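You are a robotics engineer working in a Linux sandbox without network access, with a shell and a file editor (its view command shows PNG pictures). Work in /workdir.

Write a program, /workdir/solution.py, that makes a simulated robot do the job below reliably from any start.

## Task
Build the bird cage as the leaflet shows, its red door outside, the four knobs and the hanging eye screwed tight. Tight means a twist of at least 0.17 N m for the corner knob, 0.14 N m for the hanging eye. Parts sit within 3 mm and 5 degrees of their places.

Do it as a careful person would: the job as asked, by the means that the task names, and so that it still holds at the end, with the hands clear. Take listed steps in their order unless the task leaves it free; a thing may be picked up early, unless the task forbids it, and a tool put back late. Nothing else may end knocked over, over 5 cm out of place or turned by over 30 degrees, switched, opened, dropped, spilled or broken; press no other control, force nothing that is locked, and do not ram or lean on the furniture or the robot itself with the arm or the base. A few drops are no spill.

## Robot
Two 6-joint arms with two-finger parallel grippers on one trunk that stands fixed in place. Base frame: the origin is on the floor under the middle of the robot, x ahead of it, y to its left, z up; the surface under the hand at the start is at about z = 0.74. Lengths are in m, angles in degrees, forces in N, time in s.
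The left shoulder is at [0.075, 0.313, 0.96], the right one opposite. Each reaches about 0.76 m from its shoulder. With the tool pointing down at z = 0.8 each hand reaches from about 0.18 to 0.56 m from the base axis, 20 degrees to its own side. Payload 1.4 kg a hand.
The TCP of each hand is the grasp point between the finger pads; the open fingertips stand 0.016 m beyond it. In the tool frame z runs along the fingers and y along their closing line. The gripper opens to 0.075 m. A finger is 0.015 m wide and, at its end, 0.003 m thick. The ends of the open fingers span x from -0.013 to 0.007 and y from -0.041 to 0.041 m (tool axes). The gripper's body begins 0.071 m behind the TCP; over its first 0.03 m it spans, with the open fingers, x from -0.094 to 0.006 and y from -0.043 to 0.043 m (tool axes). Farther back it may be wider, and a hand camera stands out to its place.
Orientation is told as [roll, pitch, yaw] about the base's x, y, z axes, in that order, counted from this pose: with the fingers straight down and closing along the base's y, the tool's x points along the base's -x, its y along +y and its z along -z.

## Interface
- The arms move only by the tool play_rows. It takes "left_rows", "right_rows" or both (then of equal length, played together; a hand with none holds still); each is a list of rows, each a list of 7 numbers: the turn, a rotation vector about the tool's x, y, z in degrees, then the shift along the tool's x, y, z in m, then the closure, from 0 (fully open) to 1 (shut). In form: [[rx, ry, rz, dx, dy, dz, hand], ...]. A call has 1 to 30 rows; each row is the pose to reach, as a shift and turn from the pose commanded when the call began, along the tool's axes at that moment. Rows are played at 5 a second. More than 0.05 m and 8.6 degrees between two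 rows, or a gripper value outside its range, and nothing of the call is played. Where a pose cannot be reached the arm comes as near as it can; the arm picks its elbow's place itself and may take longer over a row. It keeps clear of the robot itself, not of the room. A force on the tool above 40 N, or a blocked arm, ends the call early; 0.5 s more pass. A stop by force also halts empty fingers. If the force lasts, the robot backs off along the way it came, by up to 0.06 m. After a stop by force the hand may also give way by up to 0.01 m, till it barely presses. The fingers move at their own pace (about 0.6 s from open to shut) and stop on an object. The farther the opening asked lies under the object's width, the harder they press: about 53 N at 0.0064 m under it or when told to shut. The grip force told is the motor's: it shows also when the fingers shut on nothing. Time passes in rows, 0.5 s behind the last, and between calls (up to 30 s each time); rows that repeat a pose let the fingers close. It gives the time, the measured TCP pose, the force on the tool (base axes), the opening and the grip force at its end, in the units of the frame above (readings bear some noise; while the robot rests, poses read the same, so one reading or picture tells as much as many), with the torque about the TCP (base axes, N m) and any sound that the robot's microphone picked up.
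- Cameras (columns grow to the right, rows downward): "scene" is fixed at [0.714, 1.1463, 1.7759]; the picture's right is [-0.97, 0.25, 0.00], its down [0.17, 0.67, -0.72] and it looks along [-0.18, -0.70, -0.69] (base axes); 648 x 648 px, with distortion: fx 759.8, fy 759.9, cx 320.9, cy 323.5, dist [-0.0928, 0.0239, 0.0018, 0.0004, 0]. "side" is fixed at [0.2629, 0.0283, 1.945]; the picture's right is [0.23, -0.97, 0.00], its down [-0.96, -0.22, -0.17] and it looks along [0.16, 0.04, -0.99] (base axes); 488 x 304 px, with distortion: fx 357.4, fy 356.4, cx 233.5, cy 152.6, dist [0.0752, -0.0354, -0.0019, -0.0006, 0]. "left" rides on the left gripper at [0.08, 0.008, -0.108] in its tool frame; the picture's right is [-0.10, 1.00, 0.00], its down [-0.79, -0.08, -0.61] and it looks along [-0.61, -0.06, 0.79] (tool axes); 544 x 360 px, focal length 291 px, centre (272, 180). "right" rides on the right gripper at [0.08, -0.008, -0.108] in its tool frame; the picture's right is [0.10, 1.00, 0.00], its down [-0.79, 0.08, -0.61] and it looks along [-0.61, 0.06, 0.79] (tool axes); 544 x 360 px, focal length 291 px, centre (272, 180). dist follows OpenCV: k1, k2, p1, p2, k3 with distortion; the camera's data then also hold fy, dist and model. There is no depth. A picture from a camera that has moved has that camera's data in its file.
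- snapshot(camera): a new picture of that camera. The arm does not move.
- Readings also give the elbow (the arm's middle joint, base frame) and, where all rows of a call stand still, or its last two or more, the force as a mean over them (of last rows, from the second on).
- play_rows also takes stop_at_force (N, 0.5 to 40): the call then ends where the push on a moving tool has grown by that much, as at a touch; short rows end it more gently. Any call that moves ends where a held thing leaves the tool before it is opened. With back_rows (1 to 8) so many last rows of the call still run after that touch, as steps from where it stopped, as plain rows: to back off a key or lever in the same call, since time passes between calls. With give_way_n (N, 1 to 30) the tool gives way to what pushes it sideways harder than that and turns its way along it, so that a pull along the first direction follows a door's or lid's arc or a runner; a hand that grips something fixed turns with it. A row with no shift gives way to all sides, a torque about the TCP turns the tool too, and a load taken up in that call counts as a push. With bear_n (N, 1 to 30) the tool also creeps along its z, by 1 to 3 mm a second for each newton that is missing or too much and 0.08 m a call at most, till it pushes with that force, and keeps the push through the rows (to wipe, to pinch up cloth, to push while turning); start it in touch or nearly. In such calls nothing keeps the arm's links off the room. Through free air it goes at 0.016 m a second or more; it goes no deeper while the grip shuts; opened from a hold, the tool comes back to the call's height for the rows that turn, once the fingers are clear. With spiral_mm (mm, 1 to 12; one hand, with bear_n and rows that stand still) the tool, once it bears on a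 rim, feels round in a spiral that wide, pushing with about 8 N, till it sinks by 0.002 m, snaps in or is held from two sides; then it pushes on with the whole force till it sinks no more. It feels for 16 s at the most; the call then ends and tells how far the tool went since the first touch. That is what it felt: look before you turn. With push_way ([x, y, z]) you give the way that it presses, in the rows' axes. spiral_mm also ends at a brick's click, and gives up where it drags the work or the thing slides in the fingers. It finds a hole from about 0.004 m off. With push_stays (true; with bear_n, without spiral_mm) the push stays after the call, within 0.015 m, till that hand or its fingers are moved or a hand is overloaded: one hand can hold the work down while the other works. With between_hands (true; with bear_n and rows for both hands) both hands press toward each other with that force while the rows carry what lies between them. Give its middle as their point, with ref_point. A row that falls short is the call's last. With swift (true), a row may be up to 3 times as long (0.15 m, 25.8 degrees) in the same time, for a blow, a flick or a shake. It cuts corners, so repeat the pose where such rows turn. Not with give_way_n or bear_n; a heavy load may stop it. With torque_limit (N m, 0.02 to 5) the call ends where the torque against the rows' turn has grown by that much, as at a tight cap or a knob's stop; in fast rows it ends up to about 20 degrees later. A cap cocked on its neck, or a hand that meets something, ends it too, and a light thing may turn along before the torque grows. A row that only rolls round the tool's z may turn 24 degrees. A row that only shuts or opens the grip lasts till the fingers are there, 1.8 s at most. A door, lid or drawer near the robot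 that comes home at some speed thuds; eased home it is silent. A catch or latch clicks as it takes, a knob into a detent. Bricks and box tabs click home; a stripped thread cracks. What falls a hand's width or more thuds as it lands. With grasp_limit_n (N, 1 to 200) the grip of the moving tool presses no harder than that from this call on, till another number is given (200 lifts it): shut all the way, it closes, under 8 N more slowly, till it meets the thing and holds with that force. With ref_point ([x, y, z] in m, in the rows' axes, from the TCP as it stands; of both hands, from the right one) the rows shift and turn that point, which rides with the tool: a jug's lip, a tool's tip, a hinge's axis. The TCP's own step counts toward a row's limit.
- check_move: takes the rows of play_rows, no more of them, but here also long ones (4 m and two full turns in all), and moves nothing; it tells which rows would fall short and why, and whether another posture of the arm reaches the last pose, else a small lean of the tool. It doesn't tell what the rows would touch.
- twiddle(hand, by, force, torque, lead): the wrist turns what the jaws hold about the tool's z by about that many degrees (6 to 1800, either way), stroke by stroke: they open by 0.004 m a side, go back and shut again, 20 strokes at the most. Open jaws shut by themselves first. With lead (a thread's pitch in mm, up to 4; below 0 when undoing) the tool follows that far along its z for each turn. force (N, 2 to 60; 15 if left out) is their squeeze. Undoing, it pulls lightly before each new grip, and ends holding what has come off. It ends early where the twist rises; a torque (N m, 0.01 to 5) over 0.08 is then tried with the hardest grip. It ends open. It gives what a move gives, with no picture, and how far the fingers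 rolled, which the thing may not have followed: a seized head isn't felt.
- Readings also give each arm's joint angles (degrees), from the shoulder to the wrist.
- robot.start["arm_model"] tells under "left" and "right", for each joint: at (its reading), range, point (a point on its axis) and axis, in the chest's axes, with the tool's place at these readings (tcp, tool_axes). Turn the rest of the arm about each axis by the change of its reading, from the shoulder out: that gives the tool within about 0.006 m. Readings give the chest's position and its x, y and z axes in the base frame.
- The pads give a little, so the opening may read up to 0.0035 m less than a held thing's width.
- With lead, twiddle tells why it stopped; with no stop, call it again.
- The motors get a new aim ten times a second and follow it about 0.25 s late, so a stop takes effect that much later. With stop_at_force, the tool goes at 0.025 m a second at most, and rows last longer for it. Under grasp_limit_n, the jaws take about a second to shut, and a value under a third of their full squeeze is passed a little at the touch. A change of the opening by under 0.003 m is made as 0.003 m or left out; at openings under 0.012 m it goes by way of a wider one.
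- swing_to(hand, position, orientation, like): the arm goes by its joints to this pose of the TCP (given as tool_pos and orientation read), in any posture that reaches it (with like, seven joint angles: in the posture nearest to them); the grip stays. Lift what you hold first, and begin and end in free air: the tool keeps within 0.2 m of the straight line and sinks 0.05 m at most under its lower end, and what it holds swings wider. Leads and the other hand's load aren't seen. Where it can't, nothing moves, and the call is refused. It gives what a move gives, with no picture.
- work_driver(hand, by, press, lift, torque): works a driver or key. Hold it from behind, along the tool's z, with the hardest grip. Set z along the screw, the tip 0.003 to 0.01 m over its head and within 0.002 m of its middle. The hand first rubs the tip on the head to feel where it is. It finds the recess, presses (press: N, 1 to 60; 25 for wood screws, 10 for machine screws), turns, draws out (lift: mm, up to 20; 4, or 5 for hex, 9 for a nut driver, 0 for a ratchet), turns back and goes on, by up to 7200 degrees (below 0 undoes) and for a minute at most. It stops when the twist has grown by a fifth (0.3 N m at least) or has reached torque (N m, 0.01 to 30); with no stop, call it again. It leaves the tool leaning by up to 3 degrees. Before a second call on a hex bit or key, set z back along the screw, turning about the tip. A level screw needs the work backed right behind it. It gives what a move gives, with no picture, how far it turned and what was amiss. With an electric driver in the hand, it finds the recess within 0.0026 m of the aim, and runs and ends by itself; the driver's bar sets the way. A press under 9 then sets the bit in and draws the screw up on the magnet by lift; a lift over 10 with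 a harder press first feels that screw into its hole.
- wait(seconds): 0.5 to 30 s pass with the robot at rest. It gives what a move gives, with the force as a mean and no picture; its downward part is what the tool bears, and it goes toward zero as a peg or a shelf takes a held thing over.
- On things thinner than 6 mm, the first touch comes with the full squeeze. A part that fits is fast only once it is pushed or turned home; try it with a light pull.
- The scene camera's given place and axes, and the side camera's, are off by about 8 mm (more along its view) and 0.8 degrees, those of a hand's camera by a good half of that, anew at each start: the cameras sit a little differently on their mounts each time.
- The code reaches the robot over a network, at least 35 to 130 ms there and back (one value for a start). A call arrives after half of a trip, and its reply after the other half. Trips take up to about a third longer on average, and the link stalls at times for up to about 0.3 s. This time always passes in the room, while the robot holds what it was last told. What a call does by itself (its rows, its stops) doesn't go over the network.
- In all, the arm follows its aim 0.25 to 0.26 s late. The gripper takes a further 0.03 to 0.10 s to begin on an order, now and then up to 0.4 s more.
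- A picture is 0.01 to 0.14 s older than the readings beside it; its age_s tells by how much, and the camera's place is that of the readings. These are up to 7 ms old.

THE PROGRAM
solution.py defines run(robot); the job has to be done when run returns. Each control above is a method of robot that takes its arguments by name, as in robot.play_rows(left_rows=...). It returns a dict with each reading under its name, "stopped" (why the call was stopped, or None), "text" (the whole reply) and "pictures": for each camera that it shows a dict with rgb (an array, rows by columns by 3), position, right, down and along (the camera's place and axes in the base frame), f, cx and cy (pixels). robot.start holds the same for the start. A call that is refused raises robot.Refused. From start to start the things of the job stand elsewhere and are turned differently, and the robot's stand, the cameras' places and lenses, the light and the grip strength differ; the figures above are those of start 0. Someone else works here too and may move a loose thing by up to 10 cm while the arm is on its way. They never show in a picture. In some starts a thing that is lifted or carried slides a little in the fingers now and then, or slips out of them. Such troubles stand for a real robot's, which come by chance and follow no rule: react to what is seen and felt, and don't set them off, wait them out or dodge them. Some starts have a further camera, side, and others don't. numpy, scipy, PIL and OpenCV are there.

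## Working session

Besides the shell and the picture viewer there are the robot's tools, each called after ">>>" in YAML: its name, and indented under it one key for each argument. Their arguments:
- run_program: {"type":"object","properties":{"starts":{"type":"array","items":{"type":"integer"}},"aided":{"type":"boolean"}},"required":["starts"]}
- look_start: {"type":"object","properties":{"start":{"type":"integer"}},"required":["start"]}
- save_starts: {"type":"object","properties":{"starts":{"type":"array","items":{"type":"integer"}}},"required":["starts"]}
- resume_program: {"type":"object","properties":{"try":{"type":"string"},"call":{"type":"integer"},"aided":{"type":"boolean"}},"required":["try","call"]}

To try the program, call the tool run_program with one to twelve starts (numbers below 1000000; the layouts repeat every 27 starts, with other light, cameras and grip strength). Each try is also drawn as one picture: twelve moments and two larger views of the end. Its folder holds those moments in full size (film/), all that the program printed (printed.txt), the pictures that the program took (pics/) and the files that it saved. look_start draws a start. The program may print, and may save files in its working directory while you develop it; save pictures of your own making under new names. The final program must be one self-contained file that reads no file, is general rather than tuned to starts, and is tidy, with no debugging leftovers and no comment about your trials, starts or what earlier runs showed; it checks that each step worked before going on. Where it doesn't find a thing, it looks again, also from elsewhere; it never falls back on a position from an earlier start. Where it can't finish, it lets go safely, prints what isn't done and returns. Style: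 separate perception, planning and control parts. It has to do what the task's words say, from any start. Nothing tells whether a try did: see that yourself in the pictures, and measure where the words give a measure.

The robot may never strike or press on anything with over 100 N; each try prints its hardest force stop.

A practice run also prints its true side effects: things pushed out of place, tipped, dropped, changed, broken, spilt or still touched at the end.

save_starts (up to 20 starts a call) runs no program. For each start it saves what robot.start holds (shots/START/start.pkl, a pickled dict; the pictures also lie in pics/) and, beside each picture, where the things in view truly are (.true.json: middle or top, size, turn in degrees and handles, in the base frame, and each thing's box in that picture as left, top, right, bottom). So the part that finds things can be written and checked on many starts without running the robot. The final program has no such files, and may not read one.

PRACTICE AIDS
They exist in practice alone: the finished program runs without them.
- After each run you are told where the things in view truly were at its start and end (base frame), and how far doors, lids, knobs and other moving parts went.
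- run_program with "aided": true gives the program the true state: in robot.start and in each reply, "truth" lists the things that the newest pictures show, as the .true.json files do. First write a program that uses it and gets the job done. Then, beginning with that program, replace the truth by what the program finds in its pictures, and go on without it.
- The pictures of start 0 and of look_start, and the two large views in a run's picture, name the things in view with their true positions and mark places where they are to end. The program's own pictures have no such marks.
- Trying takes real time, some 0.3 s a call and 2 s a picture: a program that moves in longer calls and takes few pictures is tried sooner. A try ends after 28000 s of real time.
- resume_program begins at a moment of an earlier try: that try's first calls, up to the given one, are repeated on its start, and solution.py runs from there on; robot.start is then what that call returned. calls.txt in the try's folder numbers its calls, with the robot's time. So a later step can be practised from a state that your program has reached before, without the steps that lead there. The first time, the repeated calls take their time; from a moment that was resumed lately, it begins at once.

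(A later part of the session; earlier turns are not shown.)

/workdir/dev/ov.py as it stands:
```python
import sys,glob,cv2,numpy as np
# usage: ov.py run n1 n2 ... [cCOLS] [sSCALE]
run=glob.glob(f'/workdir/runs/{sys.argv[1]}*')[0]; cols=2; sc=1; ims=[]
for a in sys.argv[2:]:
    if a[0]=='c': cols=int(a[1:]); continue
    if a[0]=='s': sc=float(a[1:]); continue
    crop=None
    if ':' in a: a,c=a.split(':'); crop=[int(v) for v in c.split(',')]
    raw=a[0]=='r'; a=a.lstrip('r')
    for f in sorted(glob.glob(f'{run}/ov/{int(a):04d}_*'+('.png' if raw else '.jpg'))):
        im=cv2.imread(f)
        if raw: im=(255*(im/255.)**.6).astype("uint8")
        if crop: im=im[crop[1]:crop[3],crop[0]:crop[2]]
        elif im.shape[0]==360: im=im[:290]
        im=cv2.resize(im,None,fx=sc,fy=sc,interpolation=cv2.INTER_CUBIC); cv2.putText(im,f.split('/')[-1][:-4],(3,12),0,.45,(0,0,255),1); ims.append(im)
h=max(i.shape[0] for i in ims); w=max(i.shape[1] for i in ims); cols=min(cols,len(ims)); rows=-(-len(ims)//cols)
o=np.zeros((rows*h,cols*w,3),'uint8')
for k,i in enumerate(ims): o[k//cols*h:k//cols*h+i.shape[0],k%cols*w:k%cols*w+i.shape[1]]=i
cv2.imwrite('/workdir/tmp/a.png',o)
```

```bash
cd /workdir/dev; for n in 142 143 145 170 171 174 176; do grep -A14 -E "^#$n " ../runs/040_start85/trace.txt | grep -E "^#$n|left_tool_pos|left_opening|left_grip|left_contact" | cut -c1-70 | tr '\n' ' '; echo; done;  for d in ../runs/040*; do echo -n "$(basename $d | cut -c10-) $(grep -h 'left_grip_force' $d/trace.txt | cut -d' ' -f2 | sort -n | tail -30 | head -1); "; done; echo; grep -n "def tray_shape" -A12 ../src/e_kit.py; sed -n 204,216p ../src/e_kit.py; sed -n 222,260p ../src/e_kit.py; python ov.py 040_start85 s1.2 c3 140 144 168 172 175 190
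```

```text
#142 play_rows {'grasp_limit_n': 200, 'left_rows': 3} left_tool_pos: [0.2864, -0.1396, 0.7733] left_contact_force: [-2.1, 3.1, 0.5] left_opening: 0.0179 left_grip_force: 54.4 
#143 play_rows {'left_rows': 6} left_tool_pos: [0.2827, -0.1328, 0.7926] left_contact_force: [0.0, 0.0, -3.8] left_opening: 0.0179 left_grip_force: 54.4 
#145 play_rows {'left_rows': 30} left_tool_pos: [0.3357, -0.0968, 0.829] left_contact_force: [-0.4, 0.4, -3.4] left_opening: 0.0 left_grip_force: 29.6 
#170 play_rows {'grasp_limit_n': 200, 'left_rows': 3} left_tool_pos: [0.3641, -0.1533, 0.7747] left_contact_force: [-0.8, 2.0, 2.3] left_opening: 0.0169 left_grip_force: 54.6 
#171 play_rows {'left_rows': 6} left_tool_pos: [0.3608, -0.1479, 0.7932] left_contact_force: [-0.6, 0.4, -3.3] left_opening: 0.0169 left_grip_force: 54.4 
#174 play_rows {'left_rows': 9} left_tool_pos: [0.5923, 0.1142, 0.9789] left_contact_force: [0.3, -0.4, -1.3] left_opening: 0.0169 left_grip_force: 53.9 
#176 play_rows {'left_rows': 28} left_tool_pos: [0.5958, 0.1147, 0.8529] left_contact_force: [-1.0, -0.3, 2.5] left_opening: 0.0 left_grip_force: 26.7 
54 53.2; 56 54.2; 65 54.2; 68 57.1; 69 58.2; 71 51.0; 74 54.2; 78 54.2; 79 54.2; 80 60.3; 85 0.3; 88 53.2; 
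19:def tray_shape():
20-    shape = Shape().box((-85.8, 85.8), (-55.8, 55.8), (0, 4.5), GREEN)
21-    for k in PAIR:
22-        shape.box((-89, 89), (55.8 * k, 59 * k), (0, 16.4), GREEN).box((85.8 * k, 89 * k), (-55.8, 55.8), (0, 16.4), GREEN)
23-        shape.tube((28 * k, 22 * k, 4.5), (28 * k, 22 * k, 26), 9.7, GREEN, 6.6)
24-        shape.tube((60 * k, -31 * k, 4.5), (60 * k, -31 * k, 11.1), 20.1, GREEN, 16.9)
25-    return shape
26-
27-
28-def cup_shape():
29-    return Shape().tube((0, 0, 0), (0, 0, 30), 16, YELLOW, 13.7).tube((0, 0, 0), (0, 0, 2), 13.7, YELLOW, edges=False)
30-
31-
    "tray": Kind(tray_shape(), 2, stands=1, pinches=[
        pinch((28 * k, 22 * k, 19), across, 19.4, flat=False, gaps=(22,)) for k in PAIR for across in around(12)]),
    "cup": Kind(cup_shape(), 24, (EZ, EX), 1, [pinch((0, 0, 21), across, 32, 0, 18, (26, 12), False)
                                                   for across in around(12)]),
    "perch": Kind(perch_shape(), 2, (EZ, *FLAT), pinches=[
        pinch((0, 0, 73), EY, 12, gaps=(24, 12)), pinch((0, 0, 73), EX, 60, 0.3, gaps=(15,))] + [
        pinch((0, 0, 52), across, 10, 0.6, flat=False, gaps=(24, 12)) for across in around(6)]),
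    "post": Kind(post_shape(), 4, (EZ, EX), pinches=[
        pinch((0, 0, z), across, 20, abs(z - 125) / 100, gaps=(26, 14)) for z in (80, 105, 125, 145) for across in (EX, EY)] + [
        pinch((0, 0, z), (1, k, 0), 28.3, 0.5 + abs(z - 125) / 100, flat=False, gaps=(22, 12)) for z in (80, 105, 125, 145) for k in PAIR]),
    "short": Kind(panel_shape(63, 8), 2, (EZ, EY), pinches=panel_pinches(63, 8)),
    "long": Kind(panel_shape(93, 13), 2, (EZ, EY), pinches=panel_pinches(93, 13)),
    "doorway": Kind(doorway_shape(), 1, (EZ, EY, (0, -1, 0.1)), pinches=panel_pinches(93, 13)),
    "knob": Kind(knob_shape(), 24, (EZ, EX), 2, [
        pinch((0, 0, 9), across, 23.6, flat=False, gaps=(22, 13, 7), depths=(7, 10.5)) for across in around(12)], range(30, 151, 10)),
    "eye": Kind(eye_shape(), 2, (EZ, (0, 1, -0.2)), 2, [
        pinch((0, 0, 28.3), EY, 4.2, gaps=(42, 22), depths=(0,)),
        pinch((0, 0, 28.3), EX, 32.8, 1.5, flat=False, gaps=(22, 12), depths=(0, 5))] + [
        pinch((0, 0, 5), across, 20, 0.3, flat=False, gaps=(22, 13, 7), depths=(7, 10.5)) for across in around(12)], (90,)),
}


def slot(x, y, z, yaw=0):
    return flat_pose(x * MM, y * MM, yaw * DEG, z * MM)


# Where the rack keeps its parts.
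SLOTS = {"long": slot(0, 0, 8, -90), "doorway": slot(-60, 0, 8, -90), "short 1": slot(-180, 0, 8, -90), "short 2": slot(-120, 0, 8, -90),
         "perch 1": slot(-200, 148, 8, -90), "perch 2": slot(-120, 148, 8, -90), "post 1": slot(-250, -85, 8),
         "post 2": slot(-250, -28.3, 8), "post 3": slot(-250, 28.3, 8), "post 4": slot(-250, 85, 8)}
TABLE_FROM_RACK = slot(5, -265, 0)
SHELF = [slot(-150, 0, 51, yaw) @ pose(R=rot_x(-90 * DEG)) @ pose(-0.075 * EZ) for yaw in (0, 180)]
FULL_RACK = Kind(functools.reduce(lambda shape, name: shape.include(KINDS[name.split()[0]].shape, SLOTS[name]), SLOTS, rack_shape()))
# Where the parts belong: in the base's frame, with the doorway on its -y side; the door in the doorway's frame.
SEATS = {"tray": [slot(0, 0, 15)], "cup": [slot(60 * k, -31 * k, 19) for k in PAIR],
         "perch": [slot(28 * k, 22 * k, 19, 90) for k in PAIR], "post": [slot(100 * k, 70 * j, 15) for k, j in QUADRANTS],
         "short": [slot(100 * k, 0, 23, 90) for k in PAIR], "long": [slot(0, 70, 23)], "doorway": [slot(0, -70, 23)],
         "door": [slot(0, -5.9, 11.2)], "roof": [slot(0, 0, 175)], "eye": [slot(0, 0, 228)],
         "knob": [slot(100 * k, 70 * j, 182.3) for k, j in QUADRANTS]}
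# A part's way into its seat: the heights above it where its guide and its thread begin, and the side that it comes from.
Way = collections.namedtuple("Way", "mouth thread aside", defaults=(0.0, np.zeros(3)))
WAYS = {"tray": Way(0.0084), "cup": Way(0.0071), "perch": Way(0.022), "post": Way(0.181), "short": Way(0.152), "long": Way(0.152),
        "doorway": Way(0.152), "door": Way(0.0498, aside=-0.015 * EY), "roof": Way(0.021), "knob": Way(0.0137, 0.0065),
        "eye": Way(0.010, 0.006)}
TWISTS, SCREW_GRIPS, PITCH = {"knob": 0.17, "eye": 0.14}, {"knob": 28, "eye": 22}, 0.001
CAGE, CAGE_YAW = Shape().box((-115, 115), (-85, 85), (0, 215), WOOD).done(), -110 * DEG
# The table's block with the walls behind it, in the table's frame; the robot's stand; all that may stand on the table.
SURROUNDS = (Shape().box((-350, 350), (-600, 600), (-700, -25), TABLE).box((350, 450), (-900, 900), (-700, 900), TABLE)
             .box((-900, 450), (-700, -600), (-700, 900), TABLE).done())
STAND = (Shape().box((-130, 160), (-460, 460), (0, 860), BLACK).tube((-50, 0, 0), (-50, 0, 1900), 50, BLACK)
         .tube((60, 300, 0), (60, 300, 895), 58, BLACK).tube((60, -300, 0), (60, -300, 895), 58, BLACK).done())
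UNSEEN = Shape().box((240, 1000), (-900, 900), (0, 945), TABLE).box((700, 1000), (-900, 900), (0, 1030), TABLE).done()
```

View /workdir/tmp/a.png

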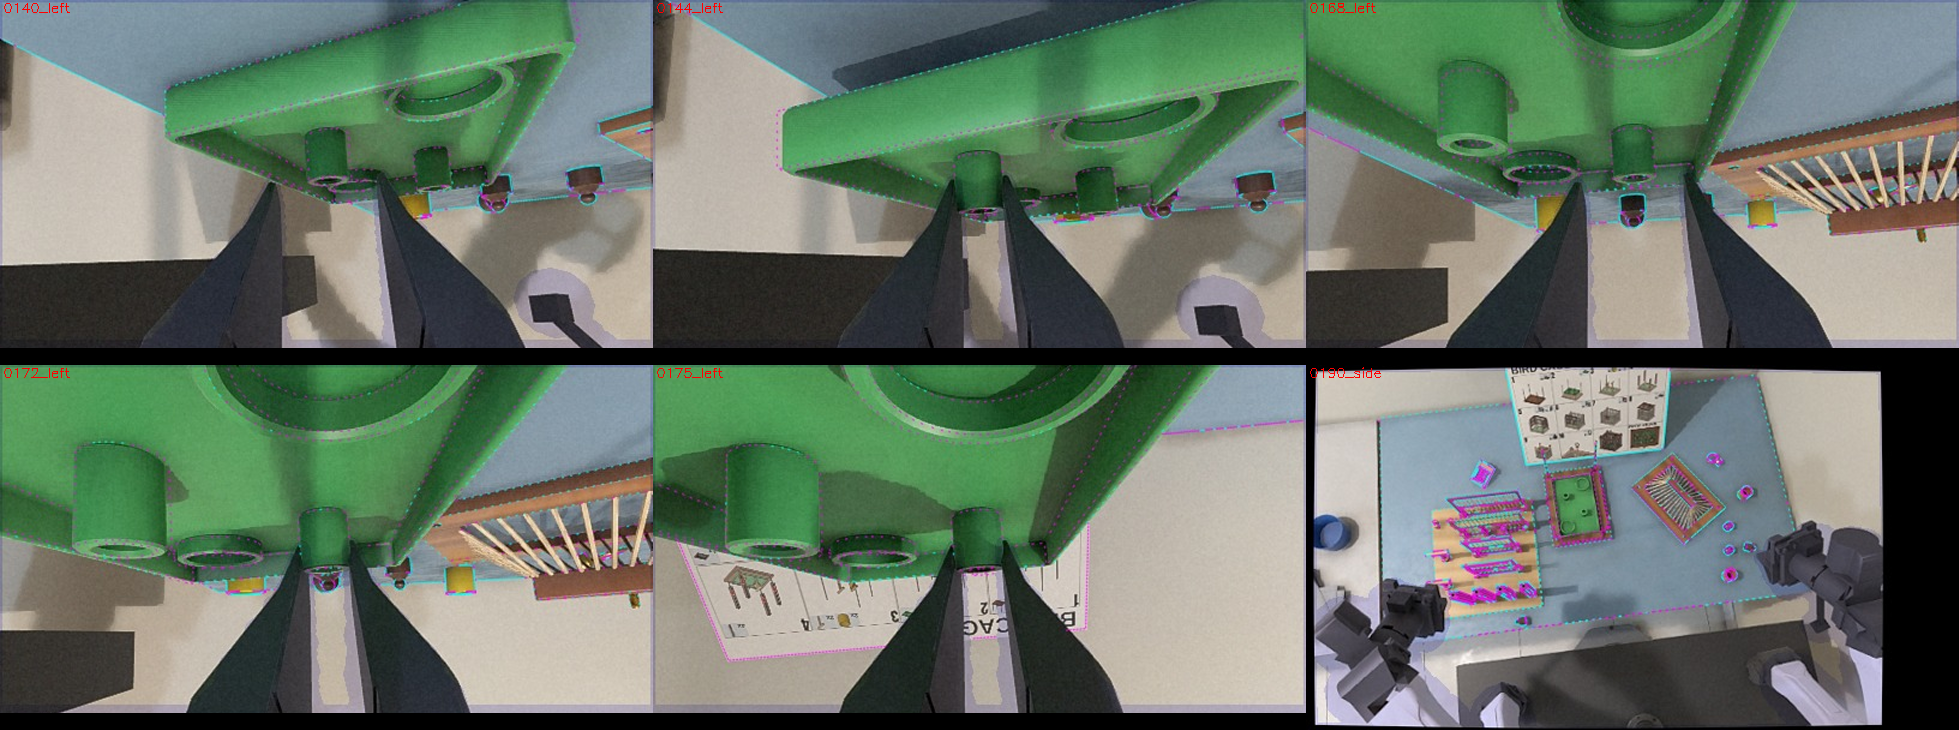

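```bash
cd /workdir; ls; ls src dev runs | head -150; wc -l src/*.py
```

```text
dev
pics
runs
shots
solution.py
src
start0
tmp
dev:
L
S
__pycache__
am1.py
am2.py
am3.py
am4.py
ba.py
build.sh
built.py
cage.py
cal.py
cal2.py
cal3.py
cal4.py
col.py
e.py
e1.py
e2.py
e3.py
e4.py
e5.py
e6.py
e7.py
ed.py
env.py
explib.py
fake.py
fd.py
fd2.py
final.py
fing.py
fing2.py
fr.py
fr2.py
harness.py
kin0.py
kit0.py
knobs.py
lay.py
lib2.py
meet.py
mont.py
ov.py
resurvey.py
routes.py
smoke.py
st.py
t.py
t1.py
t2.py
t3.py
tmp_find.py
top.py
tv.py
vs.py
why.py
x1.py
x10.py
x2.py
x3.py
x4.py
x5.py
x6.py
x7.py
x8.py
x9.py
xfull.py
xsurvey.py

runs:
003_start0
004_start8
005_start19
006_start6
007_start1
007_start2
007_start3
008_start1
009_start1
010_start1
010_start12
011_start1
011_start12
012_start1
013_start12
014_start12
015_start12
016_start12
017_start12
018_start12
019_start12
020_start12
021_start12
022_start12
023_start12
024_start12
025_start12
026_start12
027_start12
028_start12
029_start12
030_start12
031_start12
032_start12
033_start27
033_start28
033_start29
033_start30
033_start31
033_start32
033_start33
033_start34
033_start35
034_start27
034_start28
034_start35
034_start36
034_start37
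034_start38
034_start39
034_start40
034_start41
034_start42
034_start43
034_start44
035_start27
035_start28
035_start29
035_start30
036_start27
036_start28
036_start29
036_start30
037_start45
037_start46
037_start47
037_start48
037_start49
037_start50
037_start51
037_start52
038_start45
038_start46
038_start47
038_start48
038_start49
039_start50
039_start51
   138 src/a_geom.py
   142 src/b_shape.py
   138 src/c_arm.py
   323 src/d_see.py
   260 src/e_kit.py
   412 src/f_world.py
   244 src/g_find.py
   533 src/h_plan.py
   195 src/i_ctrl.py
   347 src/j_job.py
   205 src/k_fit.py
   147 src/l_job.py
  3084 total
```

```bash
cd /workdir; cat src/e_kit.py
```

```text
# ---------------------------------------------------------------------------- geometry: the kit

PAIR = (-1, 1)
QUADRANTS = tuple(itertools.product(PAIR, PAIR))


def base_shape():
    shape = Shape().box((-115, 115), (-85, 85), (2.5, 15), WOOD, bevel=2.5).box((-105, 105), (-75, 75), (0, 2.5), WOOD, edges=False)
    for k in PAIR:
        shape.box((-89.7, 89.7), (60 * k, 80.2 * k), (15, 23.4), WOOD, bevel=1.5)
        shape.box((89.7 * k, 110 * k), (-59.7, 59.7), (15, 23.4), WOOD, bevel=1.5)
    for k, j in QUADRANTS:
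        shape.tube((100 * k, 70 * j, 15), (100 * k, 70 * j, 196), 2.1, BRASS, rims=False)
    return shape


def tray_shape():
    shape = Shape().box((-85.8, 85.8), (-55.8, 55.8), (0, 4.5), GREEN)
    for k in PAIR:
        shape.box((-89, 89), (55.8 * k, 59 * k), (0, 16.4), GREEN).box((85.8 * k, 89 * k), (-55.8, 55.8), (0, 16.4), GREEN)
        shape.tube((28 * k, 22 * k, 4.5), (28 * k, 22 * k, 26), 9.7, GREEN, 6.6)
        shape.tube((60 * k, -31 * k, 4.5), (60 * k, -31 * k, 11.1), 20.1, GREEN, 16.9)
    return shape


def cup_shape():
    return Shape().tube((0, 0, 0), (0, 0, 30), 16, YELLOW, 13.7).tube((0, 0, 0), (0, 0, 2), 13.7, YELLOW, edges=False)


def perch_shape():
    return Shape().tube((0, 0, 0), (0, 0, 73), 5, CANE).tube((-30, 0, 73), (30, 0, 73), 6, CANE)


def post_shape():
    shape = Shape().box((-6.5, 6.5), (-6.5, 6.5), (0, 160), DARK)
    for k, j in QUADRANTS:
        shape.box((3.3 * k, 10 * k), (3.3 * j, 10 * j), (0, 160), DARK, bevel=1.5)
    return shape


def bar_places(count):
    return (np.arange(count) - (count - 1) / 2) * 12.06


def panel_shape(half, bars, gateway=0.0):
    shape, inner = Shape(), half - 8.3
    for k in PAIR:
        shape.box((inner * k, half * k), (-3, 3), (0, 151.4), WOOD)
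    for z in ((0, 11.3), (74.5, 79.7), (138, 151.4)):
        shape.box((-inner, inner), (-3, 3), z, WOOD)
    for x in bar_places(bars):
        shape.tube((x, 0, 79.7 if abs(x) < gateway else 11.3), (x, 0, 138), 1.3, CANE, rims=False, edges=False)
    return shape


def doorway_shape():
    shape = panel_shape(93, 13, 30).box((-27.2, 27.2), (-11.3, -3), (1, 11.2), WOOD)
    for k in PAIR:
        shape.box((22.3 * k, 30.7 * k), (-3, 3), (11.3, 74.5), WOOD)
        shape.box((27.2 * k, 32 * k), (-8.9, -3), (1, 61), WOOD).box((22 * k, 32 * k), (-11.3, -8.9), (1, 61), WOOD)
    return shape


def door_shape():
    shape = Shape().box((-19, 19), (-2.1, 2.1), (0, 8.2), RED).box((-19, 19), (-2.1, 2.1), (50, 66), RED)
    for k in PAIR:
        shape.box((19 * k, 26 * k), (-2.1, 2.1), (0, 66), RED)
    for x in (-9.5, 0, 9.5):
        shape.tube((x, 0, 8.2), (x, 0, 50), 1.3, CANE, rims=False)
    return shape.box((-6.8, 6.8), (-22, -2.1), (52, 65), RED)


def roof_shape():
    shape = Shape().box((-51.3, 51.3), (-7.5, 7.5), (36.6, 53), WOOD).tube((0, 0, 53), (0, 0, 63), 2.1, BRASS, rims=False)
    for k in PAIR:
        shape.box((-115, 115), (58 * k, 85 * k), (0, 7.3), WOOD).box((88 * k, 115 * k), (-58, 58), (0, 7.3), WOOD)
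        for share in np.linspace(-1, 1, 13):
            shape.tube((81 * share, 60 * k, 7), (48 * share, 6 * k, 38), 1.4, CANE, rims=False, edges=False)
        for share in np.linspace(-1, 1, 8):
            shape.tube((90 * k, 48 * share, 7), (50 * k, 5 * share, 38), 1.4, CANE, rims=False, edges=False)
    for k, j in QUADRANTS:
        shape.tube((100 * k, 70 * j, 7.3), (100 * k, 70 * j, 7.35), 3.1, HOLE)
    return shape


def knob_shape():
    shape = Shape().tube((0, 0, 0), (0, 0, 15.2), 12, DARK).tube((0, 0, 15.2), (0, 0, 17.7), 9, DARK, edges=False)
    return shape.tube((0, 0, 17.7), (0, 0, 24), 4.5, DARK, edges=False).ball((0, 0, 24.5), 5.6, DARK)


def eye_shape():
    shape = Shape().tube((0, 0, 0), (0, 0, 9.5), 10, BRASS).tube((0, 0, 9.5), (0, 0, 12.5), 6.5, BRASS, edges=False)
    angles = np.arange(17) * math.pi / 8
    ring = np.stack([14.3 * np.sin(angles), 0 * angles, 28.3 + 14.3 * np.cos(angles)], 1)
    for a, b in zip(ring, ring[1:]):
        shape.tube(a, b, 2.1, BRASS, rims=False)
    return shape


def rack_shape():
    """The rack, seen from the long panel's slot."""
    shape = Shape().box((-290.6, 30), (-110.3, 185.8), (0, 8), PINE)
    for (x, half), (k, j) in itertools.product(((0, 93), (-60, 93), (-120, 63), (-180, 63)), QUADRANTS):
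        shape.box((x + 3.7 * j, x + 10.5 * j), ((half - 9.5) * k, (half + 2) * k), (8, 48), PINE)
    for x in (-120, -200):
        shape.tube((x, 148, 8), (x, 148, 24.3), 12.2, PINE, 6.4)
    for y in (85, 28.3, -28.3, -85):
        shape.tube((-250, y, 8), (-250, y, 48), 2, BRASS, edges=False)
    for k, j in QUADRANTS:
        shape.box((2.9 * j - 20, 9.7 * j - 20), (146.2 + 16.5 * k, 146.2 + 28 * k), (8, 32), PINE)
    return shape


def table_shape():
    return Shape().box((-350, 350), (-600, 600), (-25, 0), TABLE)


def leaflet_shape():
    return Shape().box((0, 306), (-211, 211), (-1, 0), PAPER, rot_y(-60 * DEG))


def pinch(centre, across, width, cost=0.0, force=53, gaps=(30, 12), flat=True, depths=(0, 5, 10)):
    """A place to hold a part (mm): where the pads meet it, their closing line, the gaps to come in with, how far beyond the TCP."""
    return np.array(centre, float) * MM, unit(across), width * MM, cost, force, np.array(gaps) * MM, flat, np.array(depths) * MM


def around(count):
    return [(math.cos(a), math.sin(a), 0) for a in np.arange(count) * math.pi / count]


def panel_pinches(half, bars):
    rails = [pinch((x, 0, 144), EY, 6, abs(x) / 60, gaps=(24, 14)) for x in np.linspace(12 - half, half - 12, 7)]
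    stiles = [pinch(((half - 5) * k, 0, z), EY, 6, 1.5, gaps=(24, 14)) for k in PAIR for z in (130, 77)]
    span = 3 if bars % 2 else 4
    return rails + stiles + [pinch((0, 0, z), EX, 12.06 * (span - 1) + 2.6, 2.0, 30, (5,), False) for z in (122, 104)]


class Grasp:
    """The tool's pose in a part's frame, with the pinch that it makes."""

    def __init__(self, tool, hold, opening, cost):
        self.tool, self.opening, self.cost = tool, min(opening, FULL_OPENING), cost
        self.centre, self.across, self.width, _, self.force, _, self.flat, *_ = self.hold = hold

    def fills(self, opening):
        """Whether the part is between fingers that are shut to this opening."""
        return max(self.width - 0.0045, self.width / 4) < opening < self.width + 0.003


Hold = collections.namedtuple("Hold", "hand grasp")


class Kind:
    """A sort of part: its shape, its symmetry, the ways it can lie, the ways to hold it and the strokes to screw it by."""

    def __init__(self, shape, folds=1, ups=(EZ,), stands=0, pinches=(), swings=()):
        self.shape, self.pinches, self.swings = shape.done(), pinches, swings
        self.twins = [pose(R=rot_z(2 * math.pi * k / folds)) for k in range(folds)]
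        self.middle = (shape.lo + shape.hi) / 2
        self.radius = np.linalg.norm(shape.hi - shape.lo) / 2
        self.points, self.normals, self.materials, self.area = shape.skin(1500, np.random.default_rng(0))
        self.rests = [self.resting(align(up, EZ)) for up in ups]
        self.stands = self.rests[:stands]

    def resting(self, R):
        """The pose in which the part, turned by R, lies on the plane z = 0 with its middle over the origin."""
        return pose(-(R @ self.middle) * (1, 1, 0) - (self.points @ R[2]).min() * EZ, R)

    def balls(self):
        return self.shape.cover(min(0.015, self.radius / 2.5))

    def grasps(self):
        """Every pinch from every side from which the hand gets at it without touching the part."""
        hand, found = Kinematics("left"), []
        for hold in self.pinches:
            centre, across, width, cost, _, gaps, _, depths = hold
            palm = hand.balls[hand.link == 6]
            balls = np.vstack([hand.fingers(width + gaps[-1]), hand.fingers(width + 0.004), palm + (0, 0, 0, 0.004),
                               palm * (1, -1, 1, 1) + (0, 0, 0, 0.004)])
            for angle, flip, depth in itertools.product(np.arange(24) * 15 * DEG, PAIR, depths):
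                tool = pose(centre, align(EY, across * flip) @ rot_y(angle)) @ pose(-depth * EZ)
                if (self.shape.distance(apply(tool, balls[:, :3])) > balls[:, 3]).all():
                    found += [Grasp(tool, hold, width + slack, cost + 30 * abs(depth - 0.003) + 25 * (gaps[0] - slack))
                              for slack in gaps]
        return found

    def nearest_twin(self, T, other):
        """Of the poses that look the same as T, the one that is turned least from another."""
        return max((T @ twin for twin in self.twins), key=lambda U: np.trace(U[:3, :3].T @ other[:3, :3]))


FLAT = (EY, -EY)
KINDS = {
    "table": Kind(table_shape()),
    "leaflet": Kind(leaflet_shape()),
    "rack": Kind(rack_shape()),
    "base": Kind(base_shape(), 2, stands=1, pinches=[
        pinch((100 * k, 70 * j, z), across, 4.2, flat=False, gaps=(26,), depths=(2,))
        for k, j in QUADRANTS for z in (70, 110, 150) for across in around(8)]),
    "tray": Kind(tray_shape(), 2, stands=1, pinches=[
        pinch((28 * k, 22 * k, 19), across, 19.4, flat=False, gaps=(22,)) for k in PAIR for across in around(12)]),
    "cup": Kind(cup_shape(), 24, (EZ, EX), 1, [pinch((0, 0, 21), across, 32, 0, 18, (26, 12), False)
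                                                   for across in around(12)]),
    "perch": Kind(perch_shape(), 2, (EZ, *FLAT), pinches=[
        pinch((0, 0, 73), EY, 12, gaps=(24, 12)), pinch((0, 0, 73), EX, 60, 0.3, gaps=(15,))] + [
        pinch((0, 0, 52), across, 10, 0.6, flat=False, gaps=(24, 12)) for across in around(6)]),
    "post": Kind(post_shape(), 4, (EZ, EX), pinches=[
        pinch((0, 0, z), across, 20, abs(z - 125) / 100, gaps=(26, 14)) for z in (80, 105, 125, 145) for across in (EX, EY)] + [
        pinch((0, 0, z), (1, k, 0), 28.3, 0.5 + abs(z - 125) / 100, flat=False, gaps=(22, 12)) for z in (80, 105, 125, 145) for k in PAIR]),
    "short": Kind(panel_shape(63, 8), 2, (EZ, EY), pinches=panel_pinches(63, 8)),
    "long": Kind(panel_shape(93, 13), 2, (EZ, EY), pinches=panel_pinches(93, 13)),
    "doorway": Kind(doorway_shape(), 1, (EZ, EY, (0, -1, 0.1)), pinches=panel_pinches(93, 13)),
    "door": Kind(door_shape(), 1, ((0, math.sin(69 * DEG), math.cos(69 * DEG)), -EY), 1, [
        pinch((0, -14, 59), EX, 14, gaps=(22, 12))] + [pinch((0, 0, z), EX, 52, 0.4, 35, (20, 12)) for z in (14, 33, 56)] + [
        pinch((x, 0, z), EY, 4, 0.8, gaps=(20,)) for x, z in ((0, 5), (-21, 33), (21, 33), (-18, 58), (18, 58))]),
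    "roof": Kind(roof_shape(), 2, stands=1, pinches=[pinch((x, 0, 47), EY, 15, abs(x) / 60, gaps=(20,)) for x in (-24, 0, 24)] + [
        pinch((0, 0, 60.5), across, 4.8, 2.0, flat=False, gaps=(20,)) for across in around(6)]),
    "knob": Kind(knob_shape(), 24, (EZ, EX), 2, [
        pinch((0, 0, 9), across, 23.6, flat=False, gaps=(22, 13, 7), depths=(7, 10.5)) for across in around(12)], range(30, 151, 10)),
    "eye": Kind(eye_shape(), 2, (EZ, (0, 1, -0.2)), 2, [
        pinch((0, 0, 28.3), EY, 4.2, gaps=(42, 22), depths=(0,)),
        pinch((0, 0, 28.3), EX, 32.8, 1.5, flat=False, gaps=(22, 12), depths=(0, 5))] + [
        pinch((0, 0, 5), across, 20, 0.3, flat=False, gaps=(22, 13, 7), depths=(7, 10.5)) for across in around(12)], (90,)),
}


def slot(x, y, z, yaw=0):
    return flat_pose(x * MM, y * MM, yaw * DEG, z * MM)


# Where the rack keeps its parts.
SLOTS = {"long": slot(0, 0, 8, -90), "doorway": slot(-60, 0, 8, -90), "short 1": slot(-180, 0, 8, -90), "short 2": slot(-120, 0, 8, -90),
         "perch 1": slot(-200, 148, 8, -90), "perch 2": slot(-120, 148, 8, -90), "post 1": slot(-250, -85, 8),
         "post 2": slot(-250, -28.3, 8), "post 3": slot(-250, 28.3, 8), "post 4": slot(-250, 85, 8)}
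TABLE_FROM_RACK = slot(5, -265, 0)
SHELF = [slot(-150, 0, 51, yaw) @ pose(R=rot_x(-90 * DEG)) @ pose(-0.075 * EZ) for yaw in (0, 180)]
FULL_RACK = Kind(functools.reduce(lambda shape, name: shape.include(KINDS[name.split()[0]].shape, SLOTS[name]), SLOTS, rack_shape()))
# Where the parts belong: in the base's frame, with the doorway on its -y side; the door in the doorway's frame.
SEATS = {"tray": [slot(0, 0, 15)], "cup": [slot(60 * k, -31 * k, 19) for k in PAIR],
         "perch": [slot(28 * k, 22 * k, 19, 90) for k in PAIR], "post": [slot(100 * k, 70 * j, 15) for k, j in QUADRANTS],
         "short": [slot(100 * k, 0, 23, 90) for k in PAIR], "long": [slot(0, 70, 23)], "doorway": [slot(0, -70, 23)],
         "door": [slot(0, -5.9, 11.2)], "roof": [slot(0, 0, 175)], "eye": [slot(0, 0, 228)],
         "knob": [slot(100 * k, 70 * j, 182.3) for k, j in QUADRANTS]}
# A part's way into its seat: the heights above it where its guide and its thread begin, and the side that it comes from.
Way = collections.namedtuple("Way", "mouth thread aside", defaults=(0.0, np.zeros(3)))
WAYS = {"tray": Way(0.0084), "cup": Way(0.0071), "perch": Way(0.022), "post": Way(0.181), "short": Way(0.152), "long": Way(0.152),
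        "doorway": Way(0.152), "door": Way(0.0498, aside=-0.015 * EY), "roof": Way(0.021), "knob": Way(0.0137, 0.0065),
        "eye": Way(0.010, 0.006)}
TWISTS, SCREW_GRIPS, PITCH = {"knob": 0.17, "eye": 0.14}, {"knob": 28, "eye": 22}, 0.001
CAGE, CAGE_YAW = Shape().box((-115, 115), (-85, 85), (0, 215), WOOD).done(), -110 * DEG
# The table's block with the walls behind it, in the table's frame; the robot's stand; all that may stand on the table.
SURROUNDS = (Shape().box((-350, 350), (-600, 600), (-700, -25), TABLE).box((350, 450), (-900, 900), (-700, 900), TABLE)
             .box((-900, 450), (-700, -600), (-700, 900), TABLE).done())
STAND = (Shape().box((-130, 160), (-460, 460), (0, 860), BLACK).tube((-50, 0, 0), (-50, 0, 1900), 50, BLACK)
         .tube((60, 300, 0), (60, 300, 895), 58, BLACK).tube((60, -300, 0), (60, -300, 895), 58, BLACK).done())
UNSEEN = Shape().box((240, 1000), (-900, 900), (0, 945), TABLE).box((700, 1000), (-900, 900), (0, 1030), TABLE).done()
```

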